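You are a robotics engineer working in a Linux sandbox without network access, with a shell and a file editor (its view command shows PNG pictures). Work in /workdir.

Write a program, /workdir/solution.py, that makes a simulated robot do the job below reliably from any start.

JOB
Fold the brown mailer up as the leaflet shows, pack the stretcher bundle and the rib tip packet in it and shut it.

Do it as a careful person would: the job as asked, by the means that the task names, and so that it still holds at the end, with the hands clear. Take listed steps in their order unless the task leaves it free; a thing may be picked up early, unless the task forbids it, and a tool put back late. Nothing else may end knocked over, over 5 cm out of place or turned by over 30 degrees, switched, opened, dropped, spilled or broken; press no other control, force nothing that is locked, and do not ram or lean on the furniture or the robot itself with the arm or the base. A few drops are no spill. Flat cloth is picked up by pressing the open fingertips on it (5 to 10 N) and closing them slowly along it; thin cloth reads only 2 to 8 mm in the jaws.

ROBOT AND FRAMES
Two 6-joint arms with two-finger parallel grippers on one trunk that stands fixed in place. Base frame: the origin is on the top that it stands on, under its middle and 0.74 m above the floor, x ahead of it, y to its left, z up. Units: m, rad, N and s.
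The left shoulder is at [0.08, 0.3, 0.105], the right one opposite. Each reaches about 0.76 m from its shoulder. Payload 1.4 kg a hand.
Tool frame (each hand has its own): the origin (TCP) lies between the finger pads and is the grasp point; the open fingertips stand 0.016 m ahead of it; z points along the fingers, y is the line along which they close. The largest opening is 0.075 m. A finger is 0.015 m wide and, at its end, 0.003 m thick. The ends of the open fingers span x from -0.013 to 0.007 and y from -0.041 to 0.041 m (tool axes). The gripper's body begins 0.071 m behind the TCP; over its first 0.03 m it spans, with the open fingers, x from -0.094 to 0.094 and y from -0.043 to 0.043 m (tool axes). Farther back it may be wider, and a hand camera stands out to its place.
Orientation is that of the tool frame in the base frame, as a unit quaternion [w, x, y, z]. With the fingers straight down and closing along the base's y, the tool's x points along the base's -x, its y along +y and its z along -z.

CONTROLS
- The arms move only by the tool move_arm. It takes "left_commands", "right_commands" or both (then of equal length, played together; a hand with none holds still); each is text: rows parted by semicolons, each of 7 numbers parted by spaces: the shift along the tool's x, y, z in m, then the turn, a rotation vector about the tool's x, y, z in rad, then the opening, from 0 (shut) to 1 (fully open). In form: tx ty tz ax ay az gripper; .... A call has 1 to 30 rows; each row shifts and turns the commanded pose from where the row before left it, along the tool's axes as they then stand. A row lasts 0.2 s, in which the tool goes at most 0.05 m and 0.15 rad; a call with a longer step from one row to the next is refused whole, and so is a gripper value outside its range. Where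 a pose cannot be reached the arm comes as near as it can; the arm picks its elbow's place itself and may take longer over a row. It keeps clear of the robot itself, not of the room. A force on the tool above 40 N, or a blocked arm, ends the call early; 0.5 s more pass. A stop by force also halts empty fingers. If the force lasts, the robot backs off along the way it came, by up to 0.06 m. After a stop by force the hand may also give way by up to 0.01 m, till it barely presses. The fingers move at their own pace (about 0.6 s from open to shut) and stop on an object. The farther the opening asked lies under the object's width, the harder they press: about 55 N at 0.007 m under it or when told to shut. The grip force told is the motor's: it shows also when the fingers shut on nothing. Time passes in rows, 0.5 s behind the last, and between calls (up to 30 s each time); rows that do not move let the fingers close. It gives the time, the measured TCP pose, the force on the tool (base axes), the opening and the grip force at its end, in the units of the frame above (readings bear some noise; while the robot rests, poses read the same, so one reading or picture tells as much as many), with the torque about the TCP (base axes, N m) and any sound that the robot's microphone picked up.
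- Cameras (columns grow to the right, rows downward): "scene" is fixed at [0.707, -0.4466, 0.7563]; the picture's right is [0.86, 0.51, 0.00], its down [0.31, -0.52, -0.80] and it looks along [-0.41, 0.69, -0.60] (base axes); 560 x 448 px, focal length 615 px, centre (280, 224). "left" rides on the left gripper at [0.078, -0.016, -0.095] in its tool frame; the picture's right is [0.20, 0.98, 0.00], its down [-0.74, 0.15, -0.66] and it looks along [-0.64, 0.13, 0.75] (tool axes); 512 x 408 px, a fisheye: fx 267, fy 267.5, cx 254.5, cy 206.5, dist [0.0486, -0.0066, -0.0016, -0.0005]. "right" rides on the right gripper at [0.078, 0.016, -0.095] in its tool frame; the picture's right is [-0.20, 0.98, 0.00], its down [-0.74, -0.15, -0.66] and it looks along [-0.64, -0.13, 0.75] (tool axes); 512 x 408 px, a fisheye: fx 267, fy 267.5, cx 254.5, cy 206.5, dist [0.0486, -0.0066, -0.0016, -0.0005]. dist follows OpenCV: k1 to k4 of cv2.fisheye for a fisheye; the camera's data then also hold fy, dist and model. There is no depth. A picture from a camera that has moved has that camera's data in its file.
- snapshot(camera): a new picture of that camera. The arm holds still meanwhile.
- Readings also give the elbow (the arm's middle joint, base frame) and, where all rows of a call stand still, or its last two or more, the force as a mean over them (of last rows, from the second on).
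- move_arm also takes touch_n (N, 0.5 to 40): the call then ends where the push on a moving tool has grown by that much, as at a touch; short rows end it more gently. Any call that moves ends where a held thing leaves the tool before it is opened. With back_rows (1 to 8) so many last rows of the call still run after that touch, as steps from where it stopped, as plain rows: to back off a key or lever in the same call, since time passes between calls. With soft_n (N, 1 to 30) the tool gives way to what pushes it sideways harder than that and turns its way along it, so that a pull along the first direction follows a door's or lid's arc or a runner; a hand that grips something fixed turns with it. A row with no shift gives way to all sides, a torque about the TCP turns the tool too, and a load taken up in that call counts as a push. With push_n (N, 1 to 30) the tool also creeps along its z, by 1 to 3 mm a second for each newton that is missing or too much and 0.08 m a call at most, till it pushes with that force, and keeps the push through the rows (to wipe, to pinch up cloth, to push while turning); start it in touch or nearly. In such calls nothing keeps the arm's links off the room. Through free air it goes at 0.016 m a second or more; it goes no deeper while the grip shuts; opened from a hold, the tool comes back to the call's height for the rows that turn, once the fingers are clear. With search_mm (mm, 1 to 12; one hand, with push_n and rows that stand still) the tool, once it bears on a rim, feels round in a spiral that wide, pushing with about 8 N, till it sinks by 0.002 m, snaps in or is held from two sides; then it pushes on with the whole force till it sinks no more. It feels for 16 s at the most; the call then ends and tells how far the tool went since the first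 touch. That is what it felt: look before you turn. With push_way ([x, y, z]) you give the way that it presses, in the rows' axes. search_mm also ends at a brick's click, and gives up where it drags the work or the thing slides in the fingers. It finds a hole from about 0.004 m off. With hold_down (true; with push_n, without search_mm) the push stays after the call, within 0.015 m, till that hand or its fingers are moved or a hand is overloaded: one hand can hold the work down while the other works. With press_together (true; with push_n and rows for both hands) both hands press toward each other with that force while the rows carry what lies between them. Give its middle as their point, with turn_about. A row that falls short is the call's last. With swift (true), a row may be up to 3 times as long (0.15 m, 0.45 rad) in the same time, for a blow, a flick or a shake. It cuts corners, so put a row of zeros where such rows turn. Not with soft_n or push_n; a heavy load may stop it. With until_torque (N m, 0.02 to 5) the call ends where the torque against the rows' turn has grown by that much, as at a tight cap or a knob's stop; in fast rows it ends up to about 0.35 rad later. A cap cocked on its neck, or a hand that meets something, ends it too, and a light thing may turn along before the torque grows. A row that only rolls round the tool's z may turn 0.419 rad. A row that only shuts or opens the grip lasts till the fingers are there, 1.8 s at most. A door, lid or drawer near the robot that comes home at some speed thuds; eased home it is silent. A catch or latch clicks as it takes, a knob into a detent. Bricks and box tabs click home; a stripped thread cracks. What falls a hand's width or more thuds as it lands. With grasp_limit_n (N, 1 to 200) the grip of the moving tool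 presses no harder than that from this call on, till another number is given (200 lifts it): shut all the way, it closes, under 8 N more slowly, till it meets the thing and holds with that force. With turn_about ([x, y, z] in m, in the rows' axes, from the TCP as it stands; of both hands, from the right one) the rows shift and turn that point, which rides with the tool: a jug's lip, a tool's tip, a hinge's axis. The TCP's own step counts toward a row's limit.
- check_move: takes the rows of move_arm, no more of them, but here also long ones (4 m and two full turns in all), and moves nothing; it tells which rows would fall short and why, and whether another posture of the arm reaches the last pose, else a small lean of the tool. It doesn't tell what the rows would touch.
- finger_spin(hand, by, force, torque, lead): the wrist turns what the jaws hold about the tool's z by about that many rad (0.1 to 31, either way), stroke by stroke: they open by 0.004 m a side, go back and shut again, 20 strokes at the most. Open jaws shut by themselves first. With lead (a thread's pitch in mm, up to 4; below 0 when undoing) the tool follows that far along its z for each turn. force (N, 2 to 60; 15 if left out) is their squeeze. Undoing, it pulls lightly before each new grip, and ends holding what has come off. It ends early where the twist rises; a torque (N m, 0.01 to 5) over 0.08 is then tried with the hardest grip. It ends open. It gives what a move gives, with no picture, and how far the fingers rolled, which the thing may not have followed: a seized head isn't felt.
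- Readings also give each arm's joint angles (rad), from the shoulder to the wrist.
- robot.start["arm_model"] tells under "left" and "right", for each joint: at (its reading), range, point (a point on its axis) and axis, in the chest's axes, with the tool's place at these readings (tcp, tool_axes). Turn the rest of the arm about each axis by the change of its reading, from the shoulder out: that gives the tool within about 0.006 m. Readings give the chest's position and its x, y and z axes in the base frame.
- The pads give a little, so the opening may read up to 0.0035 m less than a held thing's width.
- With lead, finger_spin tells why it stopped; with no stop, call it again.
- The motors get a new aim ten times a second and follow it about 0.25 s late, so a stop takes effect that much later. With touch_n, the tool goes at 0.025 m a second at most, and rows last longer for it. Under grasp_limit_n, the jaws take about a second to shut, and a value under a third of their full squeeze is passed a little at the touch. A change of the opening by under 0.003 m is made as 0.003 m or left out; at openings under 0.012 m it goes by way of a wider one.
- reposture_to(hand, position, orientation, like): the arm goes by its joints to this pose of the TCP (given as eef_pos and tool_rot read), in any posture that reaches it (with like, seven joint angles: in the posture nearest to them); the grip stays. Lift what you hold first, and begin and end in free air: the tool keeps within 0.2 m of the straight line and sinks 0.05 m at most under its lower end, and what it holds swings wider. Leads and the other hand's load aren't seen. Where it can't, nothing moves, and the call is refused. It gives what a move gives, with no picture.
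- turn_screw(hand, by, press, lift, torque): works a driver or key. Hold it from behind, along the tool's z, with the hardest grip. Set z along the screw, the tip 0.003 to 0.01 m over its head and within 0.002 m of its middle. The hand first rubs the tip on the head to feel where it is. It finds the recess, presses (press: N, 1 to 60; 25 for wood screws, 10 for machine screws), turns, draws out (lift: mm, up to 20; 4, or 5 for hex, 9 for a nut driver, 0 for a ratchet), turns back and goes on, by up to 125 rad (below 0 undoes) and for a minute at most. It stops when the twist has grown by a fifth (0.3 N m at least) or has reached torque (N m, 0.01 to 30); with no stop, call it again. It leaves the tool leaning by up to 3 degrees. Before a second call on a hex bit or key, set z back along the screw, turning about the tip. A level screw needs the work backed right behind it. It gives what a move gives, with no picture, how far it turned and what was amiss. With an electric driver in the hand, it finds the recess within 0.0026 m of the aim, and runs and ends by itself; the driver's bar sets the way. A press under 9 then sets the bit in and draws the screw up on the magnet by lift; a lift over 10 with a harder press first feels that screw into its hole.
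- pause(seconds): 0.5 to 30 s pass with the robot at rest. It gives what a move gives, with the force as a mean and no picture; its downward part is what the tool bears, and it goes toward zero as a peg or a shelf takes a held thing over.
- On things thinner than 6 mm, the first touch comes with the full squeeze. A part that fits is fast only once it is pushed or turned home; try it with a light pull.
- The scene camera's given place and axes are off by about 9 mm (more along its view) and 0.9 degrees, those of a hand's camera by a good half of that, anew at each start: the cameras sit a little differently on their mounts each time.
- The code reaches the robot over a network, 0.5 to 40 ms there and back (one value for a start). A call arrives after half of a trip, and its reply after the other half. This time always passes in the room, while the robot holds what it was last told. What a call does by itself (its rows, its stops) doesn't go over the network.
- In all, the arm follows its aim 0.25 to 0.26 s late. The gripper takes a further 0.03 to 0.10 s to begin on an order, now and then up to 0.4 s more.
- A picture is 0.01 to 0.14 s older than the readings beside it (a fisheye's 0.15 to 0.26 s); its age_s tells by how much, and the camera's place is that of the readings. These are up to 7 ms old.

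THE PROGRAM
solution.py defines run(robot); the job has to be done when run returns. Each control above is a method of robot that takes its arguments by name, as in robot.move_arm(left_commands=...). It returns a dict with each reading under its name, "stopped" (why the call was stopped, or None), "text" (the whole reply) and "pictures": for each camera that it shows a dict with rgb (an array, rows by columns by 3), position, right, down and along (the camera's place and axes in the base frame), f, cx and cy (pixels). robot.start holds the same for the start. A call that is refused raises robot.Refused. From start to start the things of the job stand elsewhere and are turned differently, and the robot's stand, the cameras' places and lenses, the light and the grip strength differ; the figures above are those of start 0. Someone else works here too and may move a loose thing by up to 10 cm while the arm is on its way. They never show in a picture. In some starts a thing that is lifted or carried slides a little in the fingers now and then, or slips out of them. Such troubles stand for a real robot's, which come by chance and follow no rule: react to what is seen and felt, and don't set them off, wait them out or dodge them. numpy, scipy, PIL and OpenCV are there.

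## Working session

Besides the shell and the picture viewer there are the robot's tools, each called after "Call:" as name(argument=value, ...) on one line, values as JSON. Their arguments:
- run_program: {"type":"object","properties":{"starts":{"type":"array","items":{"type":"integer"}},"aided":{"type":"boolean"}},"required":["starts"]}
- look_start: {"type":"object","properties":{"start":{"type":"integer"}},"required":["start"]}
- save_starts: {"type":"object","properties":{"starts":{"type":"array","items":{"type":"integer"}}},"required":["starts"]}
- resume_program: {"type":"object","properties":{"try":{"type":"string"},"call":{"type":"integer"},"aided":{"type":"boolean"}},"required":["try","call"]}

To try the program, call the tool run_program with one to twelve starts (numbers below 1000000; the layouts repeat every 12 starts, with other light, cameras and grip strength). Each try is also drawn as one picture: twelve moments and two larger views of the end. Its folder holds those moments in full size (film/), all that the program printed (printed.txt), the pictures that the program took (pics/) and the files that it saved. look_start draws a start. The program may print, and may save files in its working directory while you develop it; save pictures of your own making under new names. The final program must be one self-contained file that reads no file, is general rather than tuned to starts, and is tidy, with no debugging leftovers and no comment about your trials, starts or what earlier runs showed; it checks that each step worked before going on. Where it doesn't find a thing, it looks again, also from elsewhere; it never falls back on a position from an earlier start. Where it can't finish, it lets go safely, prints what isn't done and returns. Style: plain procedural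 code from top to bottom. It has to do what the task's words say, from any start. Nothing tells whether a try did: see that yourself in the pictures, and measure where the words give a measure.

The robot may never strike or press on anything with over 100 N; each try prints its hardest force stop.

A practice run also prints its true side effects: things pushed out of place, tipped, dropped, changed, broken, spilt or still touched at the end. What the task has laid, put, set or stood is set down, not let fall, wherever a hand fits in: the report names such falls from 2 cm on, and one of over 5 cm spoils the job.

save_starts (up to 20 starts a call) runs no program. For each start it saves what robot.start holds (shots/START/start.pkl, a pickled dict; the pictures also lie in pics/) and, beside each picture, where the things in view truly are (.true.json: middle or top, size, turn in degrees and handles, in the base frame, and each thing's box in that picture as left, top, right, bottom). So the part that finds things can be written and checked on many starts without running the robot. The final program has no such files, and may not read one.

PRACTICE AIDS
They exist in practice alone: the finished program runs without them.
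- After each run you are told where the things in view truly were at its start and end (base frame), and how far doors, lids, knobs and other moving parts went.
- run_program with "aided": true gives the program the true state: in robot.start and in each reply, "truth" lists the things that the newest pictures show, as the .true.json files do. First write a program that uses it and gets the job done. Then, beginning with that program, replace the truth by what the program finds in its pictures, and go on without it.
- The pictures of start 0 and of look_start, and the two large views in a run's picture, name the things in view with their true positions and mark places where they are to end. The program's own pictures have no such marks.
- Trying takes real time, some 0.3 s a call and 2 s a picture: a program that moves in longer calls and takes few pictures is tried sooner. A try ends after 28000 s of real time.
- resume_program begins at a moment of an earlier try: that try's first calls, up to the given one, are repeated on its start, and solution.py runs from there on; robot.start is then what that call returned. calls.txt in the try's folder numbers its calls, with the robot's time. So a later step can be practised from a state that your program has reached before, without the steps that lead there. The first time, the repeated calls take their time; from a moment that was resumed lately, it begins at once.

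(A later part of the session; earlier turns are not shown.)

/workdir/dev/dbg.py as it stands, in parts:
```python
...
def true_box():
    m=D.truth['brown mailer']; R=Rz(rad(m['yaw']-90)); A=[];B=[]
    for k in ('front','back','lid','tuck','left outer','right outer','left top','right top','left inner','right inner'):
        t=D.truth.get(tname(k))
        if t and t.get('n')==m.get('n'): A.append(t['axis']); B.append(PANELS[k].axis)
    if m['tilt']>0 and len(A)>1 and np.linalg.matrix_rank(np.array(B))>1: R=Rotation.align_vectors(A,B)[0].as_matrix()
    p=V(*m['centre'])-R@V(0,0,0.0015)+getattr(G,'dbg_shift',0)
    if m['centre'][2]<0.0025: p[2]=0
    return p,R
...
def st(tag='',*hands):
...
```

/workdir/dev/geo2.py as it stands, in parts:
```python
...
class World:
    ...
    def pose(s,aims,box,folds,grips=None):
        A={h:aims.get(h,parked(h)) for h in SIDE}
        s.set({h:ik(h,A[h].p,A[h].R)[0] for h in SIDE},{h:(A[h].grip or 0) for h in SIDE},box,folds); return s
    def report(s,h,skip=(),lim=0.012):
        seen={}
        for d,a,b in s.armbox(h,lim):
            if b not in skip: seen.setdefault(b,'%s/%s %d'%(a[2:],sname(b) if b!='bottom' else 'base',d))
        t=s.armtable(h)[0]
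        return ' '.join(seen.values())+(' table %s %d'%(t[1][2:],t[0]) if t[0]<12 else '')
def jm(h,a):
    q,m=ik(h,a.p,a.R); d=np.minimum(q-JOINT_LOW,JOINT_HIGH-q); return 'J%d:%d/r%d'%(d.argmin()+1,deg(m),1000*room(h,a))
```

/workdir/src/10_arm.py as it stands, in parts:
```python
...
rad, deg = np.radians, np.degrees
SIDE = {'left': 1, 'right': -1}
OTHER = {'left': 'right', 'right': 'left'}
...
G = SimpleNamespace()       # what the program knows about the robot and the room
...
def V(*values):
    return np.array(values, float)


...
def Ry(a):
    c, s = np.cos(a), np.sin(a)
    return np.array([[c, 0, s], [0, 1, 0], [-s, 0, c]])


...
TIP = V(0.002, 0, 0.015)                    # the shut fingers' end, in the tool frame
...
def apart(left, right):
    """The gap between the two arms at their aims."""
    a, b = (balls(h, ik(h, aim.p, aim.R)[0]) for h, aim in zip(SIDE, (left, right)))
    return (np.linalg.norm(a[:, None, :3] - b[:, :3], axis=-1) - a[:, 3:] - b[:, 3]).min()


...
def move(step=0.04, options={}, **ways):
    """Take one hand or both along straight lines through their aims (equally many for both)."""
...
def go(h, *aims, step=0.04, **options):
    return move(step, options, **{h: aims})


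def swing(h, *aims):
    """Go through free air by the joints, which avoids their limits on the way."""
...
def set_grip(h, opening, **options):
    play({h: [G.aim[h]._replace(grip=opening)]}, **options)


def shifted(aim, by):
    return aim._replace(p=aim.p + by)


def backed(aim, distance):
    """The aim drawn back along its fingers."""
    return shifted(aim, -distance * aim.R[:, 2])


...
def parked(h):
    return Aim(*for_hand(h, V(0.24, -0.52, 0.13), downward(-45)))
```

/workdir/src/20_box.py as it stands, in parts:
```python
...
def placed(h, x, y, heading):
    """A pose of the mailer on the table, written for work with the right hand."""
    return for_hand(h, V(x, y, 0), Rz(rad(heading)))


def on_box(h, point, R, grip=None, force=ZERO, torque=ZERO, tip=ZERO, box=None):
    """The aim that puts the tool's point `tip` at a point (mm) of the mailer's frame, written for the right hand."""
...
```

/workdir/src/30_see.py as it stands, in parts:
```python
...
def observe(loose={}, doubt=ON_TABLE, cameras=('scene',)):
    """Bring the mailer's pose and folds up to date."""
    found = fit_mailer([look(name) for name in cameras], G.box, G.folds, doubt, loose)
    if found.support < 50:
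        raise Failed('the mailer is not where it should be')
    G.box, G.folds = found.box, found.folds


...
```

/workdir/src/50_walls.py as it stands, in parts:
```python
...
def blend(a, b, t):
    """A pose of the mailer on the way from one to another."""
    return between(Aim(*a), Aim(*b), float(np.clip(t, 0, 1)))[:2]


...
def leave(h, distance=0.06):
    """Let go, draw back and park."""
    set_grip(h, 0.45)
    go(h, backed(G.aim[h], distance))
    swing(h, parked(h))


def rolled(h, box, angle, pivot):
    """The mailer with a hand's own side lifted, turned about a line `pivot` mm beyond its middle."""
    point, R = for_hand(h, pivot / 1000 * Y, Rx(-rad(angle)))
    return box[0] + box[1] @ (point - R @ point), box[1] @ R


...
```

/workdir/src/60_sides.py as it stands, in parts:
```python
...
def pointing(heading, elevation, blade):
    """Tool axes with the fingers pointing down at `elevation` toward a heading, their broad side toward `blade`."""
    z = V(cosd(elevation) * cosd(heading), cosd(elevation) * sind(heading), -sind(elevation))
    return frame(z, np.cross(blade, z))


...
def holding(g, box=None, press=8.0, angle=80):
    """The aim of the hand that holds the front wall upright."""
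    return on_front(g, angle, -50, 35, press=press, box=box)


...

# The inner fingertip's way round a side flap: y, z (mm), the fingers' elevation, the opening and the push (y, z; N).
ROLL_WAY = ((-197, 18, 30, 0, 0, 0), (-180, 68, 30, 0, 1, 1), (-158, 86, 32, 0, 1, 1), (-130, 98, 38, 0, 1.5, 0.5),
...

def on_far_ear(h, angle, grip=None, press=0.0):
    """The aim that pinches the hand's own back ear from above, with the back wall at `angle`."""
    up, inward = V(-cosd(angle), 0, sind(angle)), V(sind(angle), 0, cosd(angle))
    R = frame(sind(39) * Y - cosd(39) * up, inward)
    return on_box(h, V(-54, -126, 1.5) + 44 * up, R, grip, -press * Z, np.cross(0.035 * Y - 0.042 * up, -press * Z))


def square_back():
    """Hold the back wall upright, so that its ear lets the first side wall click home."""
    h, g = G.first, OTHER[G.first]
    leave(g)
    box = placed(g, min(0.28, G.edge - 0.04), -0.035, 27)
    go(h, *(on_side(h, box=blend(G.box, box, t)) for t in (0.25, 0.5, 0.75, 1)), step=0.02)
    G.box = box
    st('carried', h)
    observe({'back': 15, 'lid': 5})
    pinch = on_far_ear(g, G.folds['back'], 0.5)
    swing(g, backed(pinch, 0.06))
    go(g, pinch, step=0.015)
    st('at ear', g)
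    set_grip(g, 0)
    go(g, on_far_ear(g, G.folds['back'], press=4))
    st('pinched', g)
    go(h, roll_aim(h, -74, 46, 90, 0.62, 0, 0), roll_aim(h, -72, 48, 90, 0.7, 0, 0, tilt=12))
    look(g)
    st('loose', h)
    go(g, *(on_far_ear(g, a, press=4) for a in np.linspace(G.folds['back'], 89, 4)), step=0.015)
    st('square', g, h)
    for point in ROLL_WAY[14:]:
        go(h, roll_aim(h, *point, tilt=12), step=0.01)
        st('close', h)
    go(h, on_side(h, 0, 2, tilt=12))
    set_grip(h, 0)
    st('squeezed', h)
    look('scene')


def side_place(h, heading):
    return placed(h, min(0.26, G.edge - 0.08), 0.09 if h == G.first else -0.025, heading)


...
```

Call:
resume_program(try="026_start5", call=155, aided=true)

```text
start 5: the program ran to its end; ended at 379 s after 22 calls; force stops 0; side effects: spares box front is still touched; spares box left inner is still touched; picture: runs/031_start5/film.png
truly, at the start (base frame, m): brown mailer middle [0.166, 0.118, 0.002], turned 87.0 degrees; stretcher bundle middle [0.071, 0.634, 0.018], turned 77.0 degrees; brown mailer inside top [0.162, 0.118, 0.003], turned 87.0 degrees; rib tip packet middle [0.034, 0.496, 0.019], turned -12.0 degrees; brown mailer right front ear middle [0.258, 0.234, 0.002], turned to -0.0 degrees (shut 90.0, open 0.0); brown mailer right inner wall middle [0.178, 0.319, 0.002], turned to 0.0 degrees (shut 90.0, open 0.0); brown mailer right wall top middle [0.176, 0.285, 0.002], turned to 0.0 degrees (shut 90.0, open 0.0); brown mailer right outer wall middle [0.174, 0.25, 0.002], turned to -0.0 degrees (shut 90.0, open 0.0); brown mailer front wall middle [0.251, 0.113, 0.002], turned to 0.0 degrees (shut 90.0, open 0.0); brown mailer right back ear middle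 [0.09, 0.244, 0.002], turned to 0.0 degrees (shut 90.0, open 0.0); brown mailer left inner wall middle [0.154, -0.084, 0.002], turned to 0.0 degrees (shut 90.0, open 0.0); brown mailer left front ear middle [0.243, -0.008, 0.002], turned to -0.0 degrees (shut 90.0, open 0.0); brown mailer left wall top middle [0.156, -0.049, 0.002], turned to 0.0 degrees (shut 90.0, open 0.0); brown mailer back wall middle [0.081, 0.123, 0.002], turned to -0.0 degrees (shut 90.0, open 0.0); brown mailer left outer wall middle [0.158, -0.015, 0.002], turned to -0.0 degrees (shut 90.0, open 0.0); brown mailer right lid wing middle [0.004, 0.24, 0.002], turned to 0.0 degrees (shut 90.0, open 0.0)
truly, at the end (base frame, m): brown mailer middle [0.242, 0.074, 0.002], turned 103.0 degrees; stretcher bundle middle [0.071, 0.634, 0.018], turned 77.0 degrees; brown mailer inside top [0.238, 0.073, 0.003], turned 103.0 degrees; brown mailer left inner wall middle [0.271, -0.054, 0.043], turned to 5.5 degrees (shut 90.0, open 0.0); brown mailer left front ear middle [0.296, -0.019, 0.032], turned to 76.5 degrees (shut 90.0, open 0.0); brown mailer left back ear middle [0.224, -0.033, 0.038], turned to 82.5 degrees (shut 90.0, open 0.0); brown mailer left outer wall middle [0.271, -0.054, 0.01], turned to 16.1 degrees (shut 90.0, open 0.0); brown mailer front wall middle [0.296, 0.087, 0.033], turned to 88.2 degrees (shut 90.0, open 0.0); brown mailer left wall top middle [0.277, -0.08, 0.021], turned to 120.8 degrees (shut 90.0, open 0.0); brown mailer right front ear middle [0.271, 0.205, 0.032], turned to -6.2 degrees (shut 90.0, open 0.0); brown mailer right outer wall middle [0.212, 0.203, 0.002], turned to 0.8 degrees (shut 90.0, open 0.0); brown mailer left lid wing middle [0.177, -0.056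, 0.111], turned to 0.5 degrees (shut 90.0, open 0.0); brown mailer back wall middle [0.179, 0.06, 0.031], turned to 70.7 degrees (shut 90.0, open 0.0); brown mailer right wall top middle [0.204, 0.237, 0.003], turned to 1.3 degrees (shut 90.0, open 0.0); brown mailer right back ear middle [0.152, 0.178, 0.03], turned to -1.1 degrees (shut 90.0, open 0.0); brown mailer lid middle [0.152, 0.054, 0.11], turned to -0.4 degrees (shut 90.0, open 0.0)
truly, parts that move: brown mailer right front ear turns from 90 (shut) to 0 (open) degrees: -0 at the start, -6.2 to -0 on the way, -6.2 at the end; brown mailer right inner wall turns from 90 (shut) to 0 (open) degrees: 0 at the start, 0 to 3.2 on the way, 1.3 at the end; brown mailer right wall top turns from 90 (shut) to 0 (open) degrees: 0 at the start, 0 to 7.6 on the way, 1.3 at the end; brown mailer right outer wall turns from 90 (shut) to 0 (open) degrees: -0 at the start, -0 to 2.5 on the way, 0.8 at the end; brown mailer front wall turns from 90 (shut) to 0 (open) degrees: 0 at the start, 0 to 88.4 on the way, 88.2 at the end; brown mailer right back ear turns from 90 (shut) to 0 (open) degrees: 0 at the start, -1.2 to 0 on the way, -1.1 at the end; brown mailer left inner wall turns from 90 (shut) to 0 (open) degrees: 0 at the start, -8.9 to 13.1 on the way, 5.5 at the end; brown mailer left front ear turns from 90 (shut) to 0 (open) degrees: -0 at the start, -0 to 90 on the way, 76.5 at the end
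157 behind box 232,85,0 th 28 |fw=83 bw=64 Lfe=-6 Rfe=84 Rbe=82 | r tip [-76 -93  22] err [ 1 -3 -2] 1deg w0.0
158 pushed box 232,85,0 th 28 |fw=83 bw=93 Lfe=-6 Rfe=84 Rbe=82 | r tip [-58 -92  23] err [-11  -2  -3] 2deg w0.0
159 eased box 232,85,0 th 28 |fw=83 bw=74 Lfe=-6 Rfe=84 Rbe=82 | r tip [-75 -90  23] err [ 2  0 -2] 0deg w0.0
   see: err [1 0 0] [0 0 0] 
161 == pushup done box 232,85,0 th 28 |fw=83 bw=74 Lfe=-6 Rfe=84 Rbe=82
   see: err [1 1 0] [0 0 0] 
165 rolled box 231,83,36 th 14 pitch 0 roll -13 |fw=81 bw=71 Lfe=-6 Low=2 Lwt=8 Liw=3 Rfe=84 Rbe=82? | l tip [60 48 36] err [ 3 -1  1] 1deg w2.4
167 level box 231,78,0 th 13 |fw=81 bw=71 Lfe=-6 Rfe=84 Rbe=82 Row=13 Rwt=9 Riw=8 | r tip [   8 -196   16] err [ 2 -2 -2] 1deg w0.0 | l tip [58 47 35] err [2 0 3] 2deg w2.4
169 roll box 231,77,0 th 13 |fw=88 bw=71 Lfe=-6 Rfe=90 Rbe=92 Row=90 Rwt=27 Riw=13 | r tip [  4 -74  95] err [-1  3  5] 2deg w0.0
170 roll box 231,77,0 th 13 |fw=88 bw=71 Lfe=-6 Rfe=84 Rbe=81 Row=41 Rwt=84 Riw=12 | r tip [  5 -93  66] err [-1  2  2] 0deg w59.8
171 roll box 231,77,0 th 13 |fw=88 bw=71 Lfe=-6 Rfe=84 Rbe=81 Row=28 Rwt=107 Riw=12 | r tip [  5 -98  49] err [-1 -2  1] 1deg w59.8
172 roll box 231,77,0 th 13 |fw=88 bw=71 Lfe=-6 Rfe=84 Rbe=84 Row=28 Rwt=110 Riw=9 | r tip [   3 -103   48] err [ -2 -13   6] 3deg w42.0
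173 roll box 231,77,0 th 13 |fw=88 bw=71 Lfe=-6 Rfe=81 Rbe=86 Row=22 Rwt=117 Riw=7 | r tip [   3 -112   43] err [ -2 -23   5] 5deg w27.3
174 roll box 231,77,0 th 13 |fw=88 bw=71 Lfe=-6 Rfe=75 Rbe=82 Row=18 Rwt=122 | r tip [   3 -115   43] err [ -2 -25   7] 6deg w21.7
176 squeezed box 231,77,0 th 13 |fw=88 bw=71 Lfe=-6 Rfe=72 Rbe=82 Row=16 Rwt=131 Riw=-9 | r tip [   3 -116   43] err [ -2 -23   5] 6deg w19.2
176 == side done box 231,77,0 th 13 |fw=88 bw=71 Lfe=-6 Rfe=72 Rbe=82 Row=16 Rwt=131 Riw=-9
177 opened box 231,77,0 th 13 |fw=88 bw=71 Lfe=-6 Rfe=76 Rbe=82 Row=16 Rwt=121 Riw=6 | r tip [   3 -108   41] err [ -2 -15   3] 4deg w37.4
177 == after done box 231,77,0 th 13 |fw=88 bw=71 Lfe=-6 Rfe=76 Rbe=82 Row=16 Rwt=121 Riw=6
```

```bash
cd /workdir
python3 - <<'E'
s=open('src/60_sides.py').read()
a=s.index("# The inner fingertip's way"); b=s.index("def on_far_ear")
s=s[:a]+'''# The inner fingertip's way round a side flap: its x, y and z and the opening (mm), the fingers' elevation and
# their tilt toward the front wall (degrees), and the push along y and z (N).
SCOOP = ((6, -245, 22, 0, 30, 0, 0, 0), (6, -197, 18, 0, 30, 0, 0, 0), (6, -180, 68, 0, 30, 0, 1, 1),
         (6, -160, 85, 20, 32, 0, 1, 1), (6, -145, 93, 42, 35, 0, 1, 0.5), (6, -128, 98, 62, 39, 0, 1.2, 0.5),
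         (6, -100, 100, 62, 46, 0, 1.5, 0), (6, -76, 95, 62, 48, 0, 1.5, -1), (6, -64, 87, 56, 50, 0, 0.5, -1.5),
         (6, -62, 75, 50, 62, 0, 0.5, -2))
ROLL = ((8, -180, 88, 62, 68, 18, 0, 0), (8, -145, 90, 62, 64, 18, 0.5, 0), (8, -112, 100, 62, 56, 18, 1.2, 0),
        (8, -76, 95, 62, 52, 18, 1.5, -1), (8, -64, 86, 55, 52, 18, 0.5, -1.5), (8, -62, 73, 48, 65, 18, 0.5, -2),
        (8, -63, 58, 42, 80, 16, 0.5, -3), (6, -67, 46, 37, 90, 12, 0, -3), (5, -74, 42, 29, 90, 11, 0, -3),
        (4, -82, 40, 21, 90, 10, 0, -3), (4, -96, 40, 0, 90, 10, 0, -3))


def roll_aim(h, x, y, z, opening, elevation, tilt, *push):
    R = Ry(rad(tilt)) @ pointing(np.interp(elevation, (40, 60), (85, 90)), elevation, X)
    return on_box(h, (x, y, z), R, opening / 75, V(0, *push), tip=TIP + opening / 2000 * Y)


def raise_side(h):
    """Get under the side flap, stand the outer wall up and begin to curl the rest over."""
    g = OTHER[h]
    way = [roll_aim(h, *point) for point in SCOOP]
    swing(h, shifted(way[0], 0.05 * Z))
    go(g, holding(g, press=0), holding(g, rolled(h, G.box, 17, 141 if h == G.first else 101), 0.5), step=0.015)
    st('rolled', g)
    go(h, *way[:2], step=0.015)
    go(g, holding(g), step=0.015)
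    st('level', h, g)
    go(h, *way[2:6], step=0.015)
    move(0.012, **{h: way[6:8], g: [holding(g, angle=84), holding(g, angle=88)]})
    st('up', h)
    go(h, *way[8:], step=0.012)
    st('curl', h)
    away = roll_aim(h, 6, -200, 100, 62, 50, 0, 0, 0)
    go(h, *way[8:5:-1], away, step=0.015)
    swing(h, parked(h))
    G.folds.update({h + ' outer': 46, h + ' top': 32, h + ' inner': 4})
    observe({h + ' outer': 15, h + ' top': 15})


def close_side(h):
    """Roll the inner wall over the ears and squeeze it home."""
    way = [roll_aim(h, *point) for point in ROLL]
    swing(h, backed(way[0], 0.03))
    go(h, *way[:4], step=0.015)
    st('up', h)
    for aim in way[4:]:
        go(h, aim, step=0.01)
        st('roll', h)
    set_grip(h, 0)
    st('squeezed', h)
    set_grip(h, 0.5)
    st('opened', h)


'''+s[b:]
a=s.index("def square_back"); b=s.index("def side_place")
s=s[:a]+'''def square_back():
    """Hold the back wall upright, so that its ear lets the first side wall click home."""
    g = OTHER[G.first]
    box = placed(g, min(0.28, G.edge - 0.04), -0.035, 27)
    go(g, *(holding(g, blend(G.box, box, t), 0, 88) for t in (0, 0.25, 0.5, 0.75, 1)), step=0.02)
    G.box, G.folds['front'] = box, 81
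    leave(g)
    observe({'back': 15, 'lid': 5})
    pinch = on_far_ear(g, G.folds['back'], 0.5)
    swing(g, backed(pinch, 0.06))
    go(g, pinch, step=0.015)
    st('at ear', g)
    set_grip(g, 0)
    go(g, *(on_far_ear(g, a, press=6) for a in np.linspace(G.folds['back'], 87, 4)), step=0.015)
    st('square', g)
    G.folds['back'] = 85
    observe({'back': 5})


'''+s[b:]
open('src/60_sides.py','w').write(s)
E
cd dev && cat > v5.py <<'E'
from geo2 import *
w=World(); w.edge=G.edge=0.295; G.offset={h:np.zeros(6) for h in SIDE}; G.first=h='right'
for x,y,th in ((0.21,0.09,14),(0.21,-0.025,8),(0.26,-0.025,4)):
    G.box=placed(h,x,y,th); print('scoop',x,y,th,' '.join(jm(h,roll_aim(h,*p)) for p in SCOOP+((6,-200,100,62,50,0,0,0),)),round(1000*min(apart(holding('left',angle=88),roll_aim(h,*p)) for p in SCOOP)))
for x,y,th in ((0.242,0.035,-27),(0.28,0.035,-27),(0.21,-0.025,8),(0.21,-0.025,-5),(0.24,-0.025,-15),(0.21,0.04,-10)):
    G.box=placed(h,x,y,th); print('roll',x,y,th,' '.join(jm(h,a) for a in [backed(roll_aim(h,*ROLL[0]),0.03)]+[roll_aim(h,*p) for p in ROLL]),round(1000*min(apart(holding('left',angle=88),roll_aim(h,*p)) for p in ROLL)))
G.box=placed(h,0.255,0.035,-27)
for p in ROLL:
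    w.pose({h:roll_aim(h,*p),'left':on_far_ear('left',86,0.03)},G.box,{'front':81,'back':86,'right outer':90,'right top':90,'right inner':90}); print(w.report(h,skip=('right outer','right top','right inner','right front ear','right back ear'),lim=0.02),end=' ; ')
E
python3 v5.py
```

```text
scoop 0.21 0.09 14 J5:28/r38 J5:28/r45 J5:28/r50 J5:31/r57 J5:34/r63 J5:39/r71 J5:47/r94 J5:51/r112 J5:53/r125 J4:42/r115 J4:31/r49 81
scoop 0.21 -0.025 8 J4:14/r20 J4:26/r-6 J4:19/r-11 J4:22/r-14 J4:26/r-14 J4:30/r-12 J4:34/r0 J4:40/r12 J4:43/r23 J4:38/r39 J4:14/r0 81
scoop 0.26 -0.025 4 J4:16/r40 J4:29/r21 J4:23/r18 J4:27/r17 J4:30/r17 J4:34/r19 J4:37/r32 J4:41/r44 J4:44/r54 J4:38/r69 J4:17/r27 81
roll 0.242 0.035 -27 J4:15/r0 J4:24/r8 J3:33/r17 J3:31/r10 J3:29/r21 J3:30/r33 J3:43/r88 J4:33/r97 J4:25/r93 J4:26/r89 J4:27/r84 J4:27/r83 6
roll 0.28 0.035 -27 J4:18/r17 J4:27/r27 J4:35/r55 J3:37/r48 J3:35/r57 J3:36/r68 J4:47/r122 J4:31/r134 J4:22/r98 J4:24/r104 J4:25/r109 J4:25/r109 10
roll 0.21 -0.025 8 J4:1/r6 J4:8/r30 J4:11/r31 J4:14/r31 J4:23/r41 J4:27/r49 J4:22/r71 J4:18/r80 J4:18/r78 J4:19/r86 J4:21/r88 J4:21/r86 36
roll 0.21 -0.025 -5 J4:4/r-19 J4:12/r-24 J4:16/r-12 J4:21/r-2 J4:32/r19 J4:37/r32 J4:30/r58 J4:23/r84 J4:21/r91 J4:22/r94 J4:23/r89 J4:23/r86 30
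roll 0.24 -0.025 -15 J4:6/r-30 J4:14/r-30 J4:19/r-10 J4:27/r4 J3:39/r31 J3:38/r45 J4:34/r71 J4:25/r100 J4:21/r95 J4:23/r102 J4:24/r106 J4:24/r104 25
roll 0.21 0.04 -10 J4:12/r-4 J4:20/r1 J4:27/r26 J4:37/r45 J3:39/r71 J3:39/r79 J4:40/r103 J4:27/r96 J4:21/r83 J4:23/r80 J4:24/r77 J4:24/r78 18
 ;  ;  ;  ;  ;  ; cam/lt 11 cam/l 18 f1+/fw 19 ; cam/l 0 cam/lt 0 cam/Rlw 11 f1+/fw 13 ; cam/l -4 cam/lt -3 cam/Rlw 6 f1+/fw 11 ; cam/l -7 cam/lt -5 cam/Rlw 2 f1+/fw 11 ; cam/l -7 cam/lt -5 cam/Rlw -2 f1+/fw 11 ; 
```

```bash
cd /workdir && ls && ls src dev && wc -l src/*.py
```

```text
__pycache__
dev
pics
runs
shots
solution.py
src
start0
dev:
L.py
N.py
aid.py
body.py
calib.pkl
dbg.py
e1.py
e10.py
e11.py
e2.py
e3.py
e4.py
e5.py
e6.py
e7.py
e8.py
e9.py
geo.py
geo2.py
hinge.py
lib0.py
mk
mk.sh
mont.py
probe_rows.pkl
r2.py
r3.py
r4.py
r5.py
r6.py
r7.py
r8.py
rect.py
replay.py
s1.py
s2.py
s3.py
s4.py
t1.py
t2.py
t3.py
t4.py
t5.py
t6.py
t7.py
u1.py
u10.py
u11.py
u12.py
u13.py
u14.py
u15.py
u16.py
u2.py
u3.py
u4.py
u5.py
u6.py
u7.py
u8.py
u9.py
v1.py
v2.py
v3.py
v4.py
v5.py
v6.py
vis0.py
vis1.py
x1.py
x2.py

src:
10_arm.py
20_box.py
30_see.py
40_start.py
50_walls.py
60_sides.py
  289 src/10_arm.py
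   93 src/20_box.py
  214 src/30_see.py
  119 src/40_start.py
  188 src/50_walls.py
  135 src/60_sides.py
 1038 total
```

```bash
cd /workdir && cat src/10_arm.py src/20_box.py
```

```text
"""Fold the mailer, pack the two goods in it and shut it."""
from collections import namedtuple
from types import SimpleNamespace

import cv2
import numpy as np
from scipy.optimize import least_squares
from scipy.spatial.transform import Rotation

rad, deg = np.radians, np.degrees
SIDE = {'left': 1, 'right': -1}
OTHER = {'left': 'right', 'right': 'left'}
X, Y, Z = np.eye(3)
ZERO = np.zeros(3)
G = SimpleNamespace()       # what the program knows about the robot and the room


class Failed(Exception):
    """A step did not work."""


# ---------------------------------------------------------------- geometry

def V(*values):
    return np.array(values, float)


def unit(v):
    return v / (np.linalg.norm(v, axis=-1, keepdims=True) + 1e-12)


def sind(a):
    return np.sin(rad(a))


def cosd(a):
    return np.cos(rad(a))


def Rx(a):
    c, s = np.cos(a), np.sin(a)
    return np.array([[1, 0, 0], [0, c, -s], [0, s, c]])


def Ry(a):
    c, s = np.cos(a), np.sin(a)
    return np.array([[c, 0, s], [0, 1, 0], [-s, 0, c]])


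def Rz(a):
    c, s = np.cos(a), np.sin(a)
    return np.array([[c, -s, 0], [s, c, 0], [0, 0, 1]])


def turn_of(R):
    return Rotation.from_matrix(R).as_rotvec()


def turned(v):
    return Rotation.from_rotvec(v).as_matrix()


def frame(z, y):
    """Tool axes with the fingers along z, closing as nearly along y as they can."""
    z = unit(z)
    y = unit(y - z * (y @ z))
    return np.column_stack([np.cross(y, z), y, z])


def downward(heading, lean=0, toward=None):
    """Fingers down, the camera's side facing away from `heading`; the tips lean `toward` a heading (degrees)."""
    toward = heading if toward is None else toward
    return turned(rad(lean) * V(sind(toward), -cosd(toward), 0)) @ Rz(rad(heading)) @ Ry(np.pi)


# ---------------------------------------------------------------- the arms

JOINT_LOW = V(-2.583, -1.536, 0.035, -1.536, 0.035, -2.059)
JOINT_HIGH = V(3.019, 2.059, 3.054, 1.536, 3.107, 2.059)
STIFFNESS = V(80, 80, 80, 10, 11, 10)       # N m / rad
UPPER_ARM, FOREARM, WRIST, HAND = 0.264, V(-0.06, 0, 0.245), 0.074, V(0.044, 0, 0.1663)
TIP = V(0.002, 0, 0.015)                    # the shut fingers' end, in the tool frame


def foot(h):
    return V(0.06, 0.3 * SIDE[h], 0.105)


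def links(h, q):
    """Each joint's point and axis, and the tool's pose."""
    s = SIDE[h]
    R1 = Rz(-s * q[0])
    R2 = R1 @ Ry(q[1])
    R3 = R2 @ Ry(q[2])
    R4 = R3 @ Ry(q[3])
    R5 = R4 @ Rx(-s * (q[4] - np.pi / 2))
    R6 = R5 @ Rz(-s * q[5])
    p2 = foot(h) + 0.02 * R1[:, 0]
    p3 = p2 + UPPER_ARM * R2[:, 2]
    p4 = p3 + R3 @ FOREARM
    p5 = p4 + WRIST * R4[:, 2]
    axes = [-s * Z, R2[:, 1], R2[:, 1], R2[:, 1], -s * R4[:, 0], -s * R6[:, 2]]
    return np.array([foot(h), p2, p3, p4, p5, p5]), np.array(axes), p5 + R6 @ HAND, R6


def fk(h, q):
    return links(h, q)[2:]


def ik(h, p, R):
    """The joint angles for a tool pose, and how far they are from their limits."""
    s = SIDE[h]
    d = p - R @ HAND - foot(h)
    yaw = np.arctan2(d[1], d[0])
    M = Rz(-yaw) @ R
    pitch = np.arctan2(M[0, 2], M[2, 2]) % (2 * np.pi)
    M = Ry(-pitch) @ M
    side = np.arctan2(-M[1, 2], M[2, 2])
    M = Rx(-side) @ M
    r, z = np.hypot(d[0], d[1]) - 0.02 - WRIST * np.sin(pitch), d[2] - WRIST * np.cos(pitch)
    fore = np.linalg.norm(FOREARM)
    stretch = (r * r + z * z - UPPER_ARM ** 2 - fore ** 2) / (2 * UPPER_ARM * fore)
    bend = np.arccos(np.clip(stretch, -1, 1))
    q2 = np.arctan2(r, z) - np.arctan2(fore * np.sin(bend), UPPER_ARM + fore * np.cos(bend))
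    q3 = bend + np.arctan2(-FOREARM[0], FOREARM[2])
    q = V(-s * yaw, q2, q3, pitch - q2 - q3, np.pi / 2 - s * side, -s * np.arctan2(M[1, 0], M[0, 0]))
    return q, min((q - JOINT_LOW).min(), (JOINT_HIGH - q).min(), 2 * (0.97 - stretch))


def balls(h, q):
    """The arm as a set of balls: middle and radius."""
    points, axes, p, R = links(h, q)
    elbow, wrist = points[2], points[3]
    found = [[*(elbow + (wrist - elbow) * t), 0.05] for t in (0, 0.25, 0.5, 0.75)]
    found += [[*wrist, 0.042], [*(points[4] + 0.068 * SIDE[h] * axes[4]), 0.043]]
    for x, z, radius in ((-44, -170, 40), (-44, -125, 36), (-70, -85, 46), (-20, -85, 46), (84, -105, 22),
                         (35, -110, 15), (-25, -45, 32), (-3, -5, 18)):
        found.append([*(p + R @ V(x, 0, z) / 1000), radius / 1000])
    return np.array(found)


def room(h, aim):
    """How much room an arm has at an aim, in m: to its joints' limits, the trunk and both arms' feet."""
    q, spare = ik(h, aim.p, aim.R)
    body = balls(h, q)[4:]
    posts = np.array([(0, 0, 0.045), (*foot(h)[:2], 0.095), (*foot(OTHER[h])[:2], 0.05)])
    gaps = np.linalg.norm(body[:, None, :2] - posts[:, :2], axis=-1) - body[:, 3:] - posts[:, 2]
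    return min(spare / 4, gaps.min())


def apart(left, right):
    """The gap between the two arms at their aims."""
    a, b = (balls(h, ik(h, aim.p, aim.R)[0]) for h, aim in zip(SIDE, (left, right)))
    return (np.linalg.norm(a[:, None, :3] - b[:, :3], axis=-1) - a[:, 3:] - b[:, 3]).min()


def read_pose(h):
    w, x, y, z = G.reply[h + '_tool_rot']
    return np.array(G.reply[h + '_eef_pos']), Rotation.from_quat([x, y, z, w]).as_matrix()


def read_joints(h):
    return ik(h, *read_pose(h))[0]


def tool(h):
    """Where the tool truly is: the joints' readings are off by G.offset."""
    return fk(h, read_joints(h) + G.offset[h])


def width(h):
    return G.reply[h + '_width']


# A true tool pose, the opening (None: as it is), and the force and torque that the tool is to exert there.
Aim = namedtuple('Aim', 'p R grip force torque', defaults=(None, ZERO, ZERO))


def orders(h, aim):
    """The joint readings to ask for, such that the soft arm stands at the aim under its load."""
    q = ik(h, aim.p, aim.R)[0]
    points, axes, _, _ = links(h, q)
    load = (axes * (np.cross(aim.p - points, aim.force) + aim.torque)).sum(1)
    return q + load / STIFFNESS - G.offset[h]


def between(a, b, t):
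    def mix(u, v):
        return u + (v - u) * t
    return Aim(mix(a.p, b.p), a.R @ turned(t * turn_of(a.R.T @ b.R)), b.grip,
               mix(a.force, b.force), mix(a.torque, b.torque))


def rows_needed(a, b, step):
    """How many rows take pose a to pose b, at `step` m or 3 * `step` rad a row."""
    far = max(np.linalg.norm(b[0] - a[0]), np.linalg.norm(turn_of(a[1].T @ b[1])) / 3)
    return max(1, int(np.ceil(far / step)))


def play(tracks, **options):
    """Send each hand's list of aims as rows. Returns False where a touch ended them early."""
    plan = []
    now = dict(G.command)
    for aims in zip(*tracks.values()):
        poses = {h: fk(h, orders(h, aim)) for h, aim in zip(tracks, aims)}
        n = max(rows_needed(now[h], poses[h], 0.047) for h in tracks)
        for i in range(1, n + 1):
            plan.append({h: between(Aim(*now[h]), Aim(*poses[h], aim.grip), i / n) for h, aim in zip(tracks, aims)})
        now.update(poses)
    for first in range(0, len(plan), 30):
        rows = {h: [] for h in tracks}
        for row in plan[first:first + 30]:
            for h, aim in row.items():
                p, R = G.command[h]
                G.command[h] = aim.p, aim.R
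                G.grip[h] = G.grip[h] if aim.grip is None else aim.grip
                values = [*R.T @ (aim.p - p), *turn_of(R.T @ aim.R), G.grip[h]]
                rows[h].append(' '.join('%.6f' % v for v in values))
        G.reply = G.robot.move_arm(**{h + '_commands': ';'.join(rows[h]) for h in rows}, **options)
        trouble = G.reply['stopped'] or next((v for k, v in G.reply.items() if 'reach' in k), None)
        if trouble:
            for h in tracks:
                G.command[h], G.aim[h] = read_pose(h), Aim(*tool(h))
            if 'left the tool' in trouble or 'touch_n' in options and G.reply['stopped']:
                return False
            raise Failed('a move ended early: %s' % trouble)
    for h in tracks:
        G.aim[h] = tracks[h][-1]._replace(grip=None)
    return True


def move(step=0.04, options={}, **ways):
    """Take one hand or both along straight lines through their aims (equally many for both)."""
    tracks = {h: [] for h in ways}
    last = dict(G.aim)
    for aims in zip(*ways.values()):
        n = max(rows_needed(last[h], aim, step) for h, aim in zip(ways, aims))
        for h, aim in zip(ways, aims):
            tracks[h] += [between(last[h], aim, (i + 1) / n) for i in range(n)]
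            last[h] = aim
    return play(tracks, **options)


def go(h, *aims, step=0.04, **options):
    return move(step, options, **{h: aims})


def swing(h, *aims):
    """Go through free air by the joints, which avoids their limits on the way."""
    track, last = [], G.aim[h]
    for aim in aims:
        a, b = ik(h, last.p, last.R)[0], ik(h, aim.p, aim.R)[0]
        n = max(1, int(np.ceil(np.abs(b - a).max() / 0.1)))
        track += [Aim(*fk(h, a + (b - a) * (i + 1) / n), aim.grip) for i in range(n)]
        last = aim
    play({h: track})


def set_grip(h, opening, **options):
    play({h: [G.aim[h]._replace(grip=opening)]}, **options)


def shifted(aim, by):
    return aim._replace(p=aim.p + by)


def backed(aim, distance):
    """The aim drawn back along its fingers."""
    return shifted(aim, -distance * aim.R[:, 2])


def anchor(h, aim):
    """Go to an aim in free air in a way that also tells exactly what the arm's command is."""
    p, R = fk(h, orders(h, aim))
    x, y, z, w = Rotation.from_matrix(R).as_quat().tolist()
    G.reply = G.robot.reposture_to(hand=h, position=p.tolist(), orientation=[w, x, y, z])
    G.command[h], G.aim[h] = (p, R), aim._replace(grip=None)


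def for_hand(h, p, R):
    """Poses are written for the right hand; the left one takes their mirror image."""
    M = np.diag([1.0, -SIDE[h], 1.0])
    return M @ p, M @ R @ M


def parked(h):
    return Aim(*for_hand(h, V(0.24, -0.52, 0.13), downward(-45)))


# ---------------------------------------------------------------- the mailer's shape
# Its frame: the origin under the middle of the bottom, x toward the front wall, z up. Sizes in mm.

CARD = 0.003
Panel = namedtuple('Panel', 'parent point axis outline')


def cut_panels():
    ear = [(55.5, 97.3), (114, 97.3), (114, 100), (111.5, 126), (96, 145.3), (59, 145.3), (55.5, 141)]
    notch = [(116.5 - 11 * cosd(a), 11 * sind(a)) for a in range(-90, 91, 30)]
    tuck = [(-222, 86.5), (-262, 86.5), (-271, 84), (-277.5, 77.5), (-280, 68.5)]
    wing = [(-218, 89.4), (-120, 89.4), (-123, 108), (-132, 125), (-146, 138), (-164, 145), (-198, 145)]

    def oblong(x0, x1, y0, y1):
        return [(x0, y0), (x1, y0), (x1, y1), (x0, y1)]

    def mirrored(outline, x, y):
        return [(x * a, y * b) for a, b in outline[::x * y]]

    cuts = {'bottom': (None, (0, 0), Z, oblong(-54, 54, -100.7, 100.7)),
            'front': ('bottom', (54, 0), -Y, [(54, 97.3), (54, -97.3), (116.5, -97.3)] + notch + [(116.5, 97.3)]),
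            'back': ('bottom', (-54, 0), Y, oblong(-117, -54, -97.3, 97.3)),
            'lid': ('back', (-117, 0), Y, oblong(-222, -117, -89.4, 89.4)),
            'tuck': ('lid', (-222, 0), Y, tuck + mirrored(tuck, 1, -1))}
    for h, s in SIDE.items():
        for name, parent, y, outline in (('front ear', 'front', 97.3, ear),
                                         ('back ear', 'back', 97.3, mirrored(ear, -1, 1)),
                                         ('outer', 'bottom', 100.7, oblong(-54, 54, 100.7, 163.7)),
                                         ('top', h + ' outer', 163.7, oblong(-54, 54, 163.7, 170.7)),
                                         ('inner', h + ' top', 170.7, oblong(-50, 50, 170.7, 231)),
                                         ('wing', 'lid', 89.4, wing)):
            cuts[h + ' ' + name] = (parent, (0, s * y), s * X, mirrored(outline, 1, s))
    return {name: Panel(parent, V(*point, 500 * CARD) / 1000, axis, np.array(outline) / 1000)
            for name, (parent, point, axis, outline) in cuts.items()}


PANELS = cut_panels()


def panel_poses(box, folds):
    """Each panel's turn and shift out of the flat blank's frame, for a box pose and fold angles in degrees."""
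    poses = {}
    for name, panel in PANELS.items():
        p, R = poses.get(panel.parent, box)
        fold = turned(panel.axis * rad(folds.get(name, 0)))
        poses[name] = p + R @ (panel.point - fold @ panel.point), R @ fold
    return poses


def inside(outline, points):
    a, b = outline[:, None], np.roll(outline, -1, 0)[:, None]
    x, y = points[:, 0], points[:, 1]
    cross = a[..., 0] + (y - a[..., 1]) * (b[..., 0] - a[..., 0]) / (b[..., 1] - a[..., 1] + 1e-12)
    return (((a[..., 1] > y) != (b[..., 1] > y)) & (x < cross)).sum(0) % 2 == 1


def rim_points(step=0.004):
    """Points along every panel's rim: the panel's number, the place and the way outward."""
    found = []
    for k, panel in enumerate(PANELS.values()):
        for a, b in zip(panel.outline, np.roll(panel.outline, -1, 0)):
            n, (u, v) = max(1, int(np.linalg.norm(b - a) / step)), unit(b - a)
            found += [(k, [*(a + (b - a) * (i + 0.5) / n), CARD / 2], [v, -u, 0]) for i in range(n)]
    return [np.array(column) for column in zip(*found)]


RIM_PANEL, RIM_POINT, RIM_OUT = rim_points()


def first_hit(poses, eye, rays):
    """The number of the panel that each ray meets first (-1: none), and how far away."""
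    nearest, which = np.full(len(rays), 9.0), np.full(len(rays), -1)
    for k, (name, (p, R)) in enumerate(poses.items()):
        o, d = (eye - p) @ R, rays @ R
        s = (CARD / 2 - o[2]) / np.where(np.abs(d[:, 2]) < 1e-9, 1e-9, d[:, 2])
        hit = (s > 0) & (s < nearest) & inside(PANELS[name].outline, o[:2] + s[:, None] * d[:, :2])
        nearest[hit], which[hit] = s[hit], k
    return which, nearest


def placed(h, x, y, heading):
    """A pose of the mailer on the table, written for work with the right hand."""
    return for_hand(h, V(x, y, 0), Rz(rad(heading)))


def on_box(h, point, R, grip=None, force=ZERO, torque=ZERO, tip=ZERO, box=None):
    """The aim that puts the tool's point `tip` at a point (mm) of the mailer's frame, written for the right hand."""
    p, B = G.box if box is None else box
    M = np.diag([1.0, -SIDE[h], 1.0])
    point, R = for_hand(h, np.asarray(point, float) / 1000 - R @ tip, R)
    return Aim(p + B @ point, B @ R, grip, B @ M @ force, -SIDE[h] * B @ M @ torque)
```

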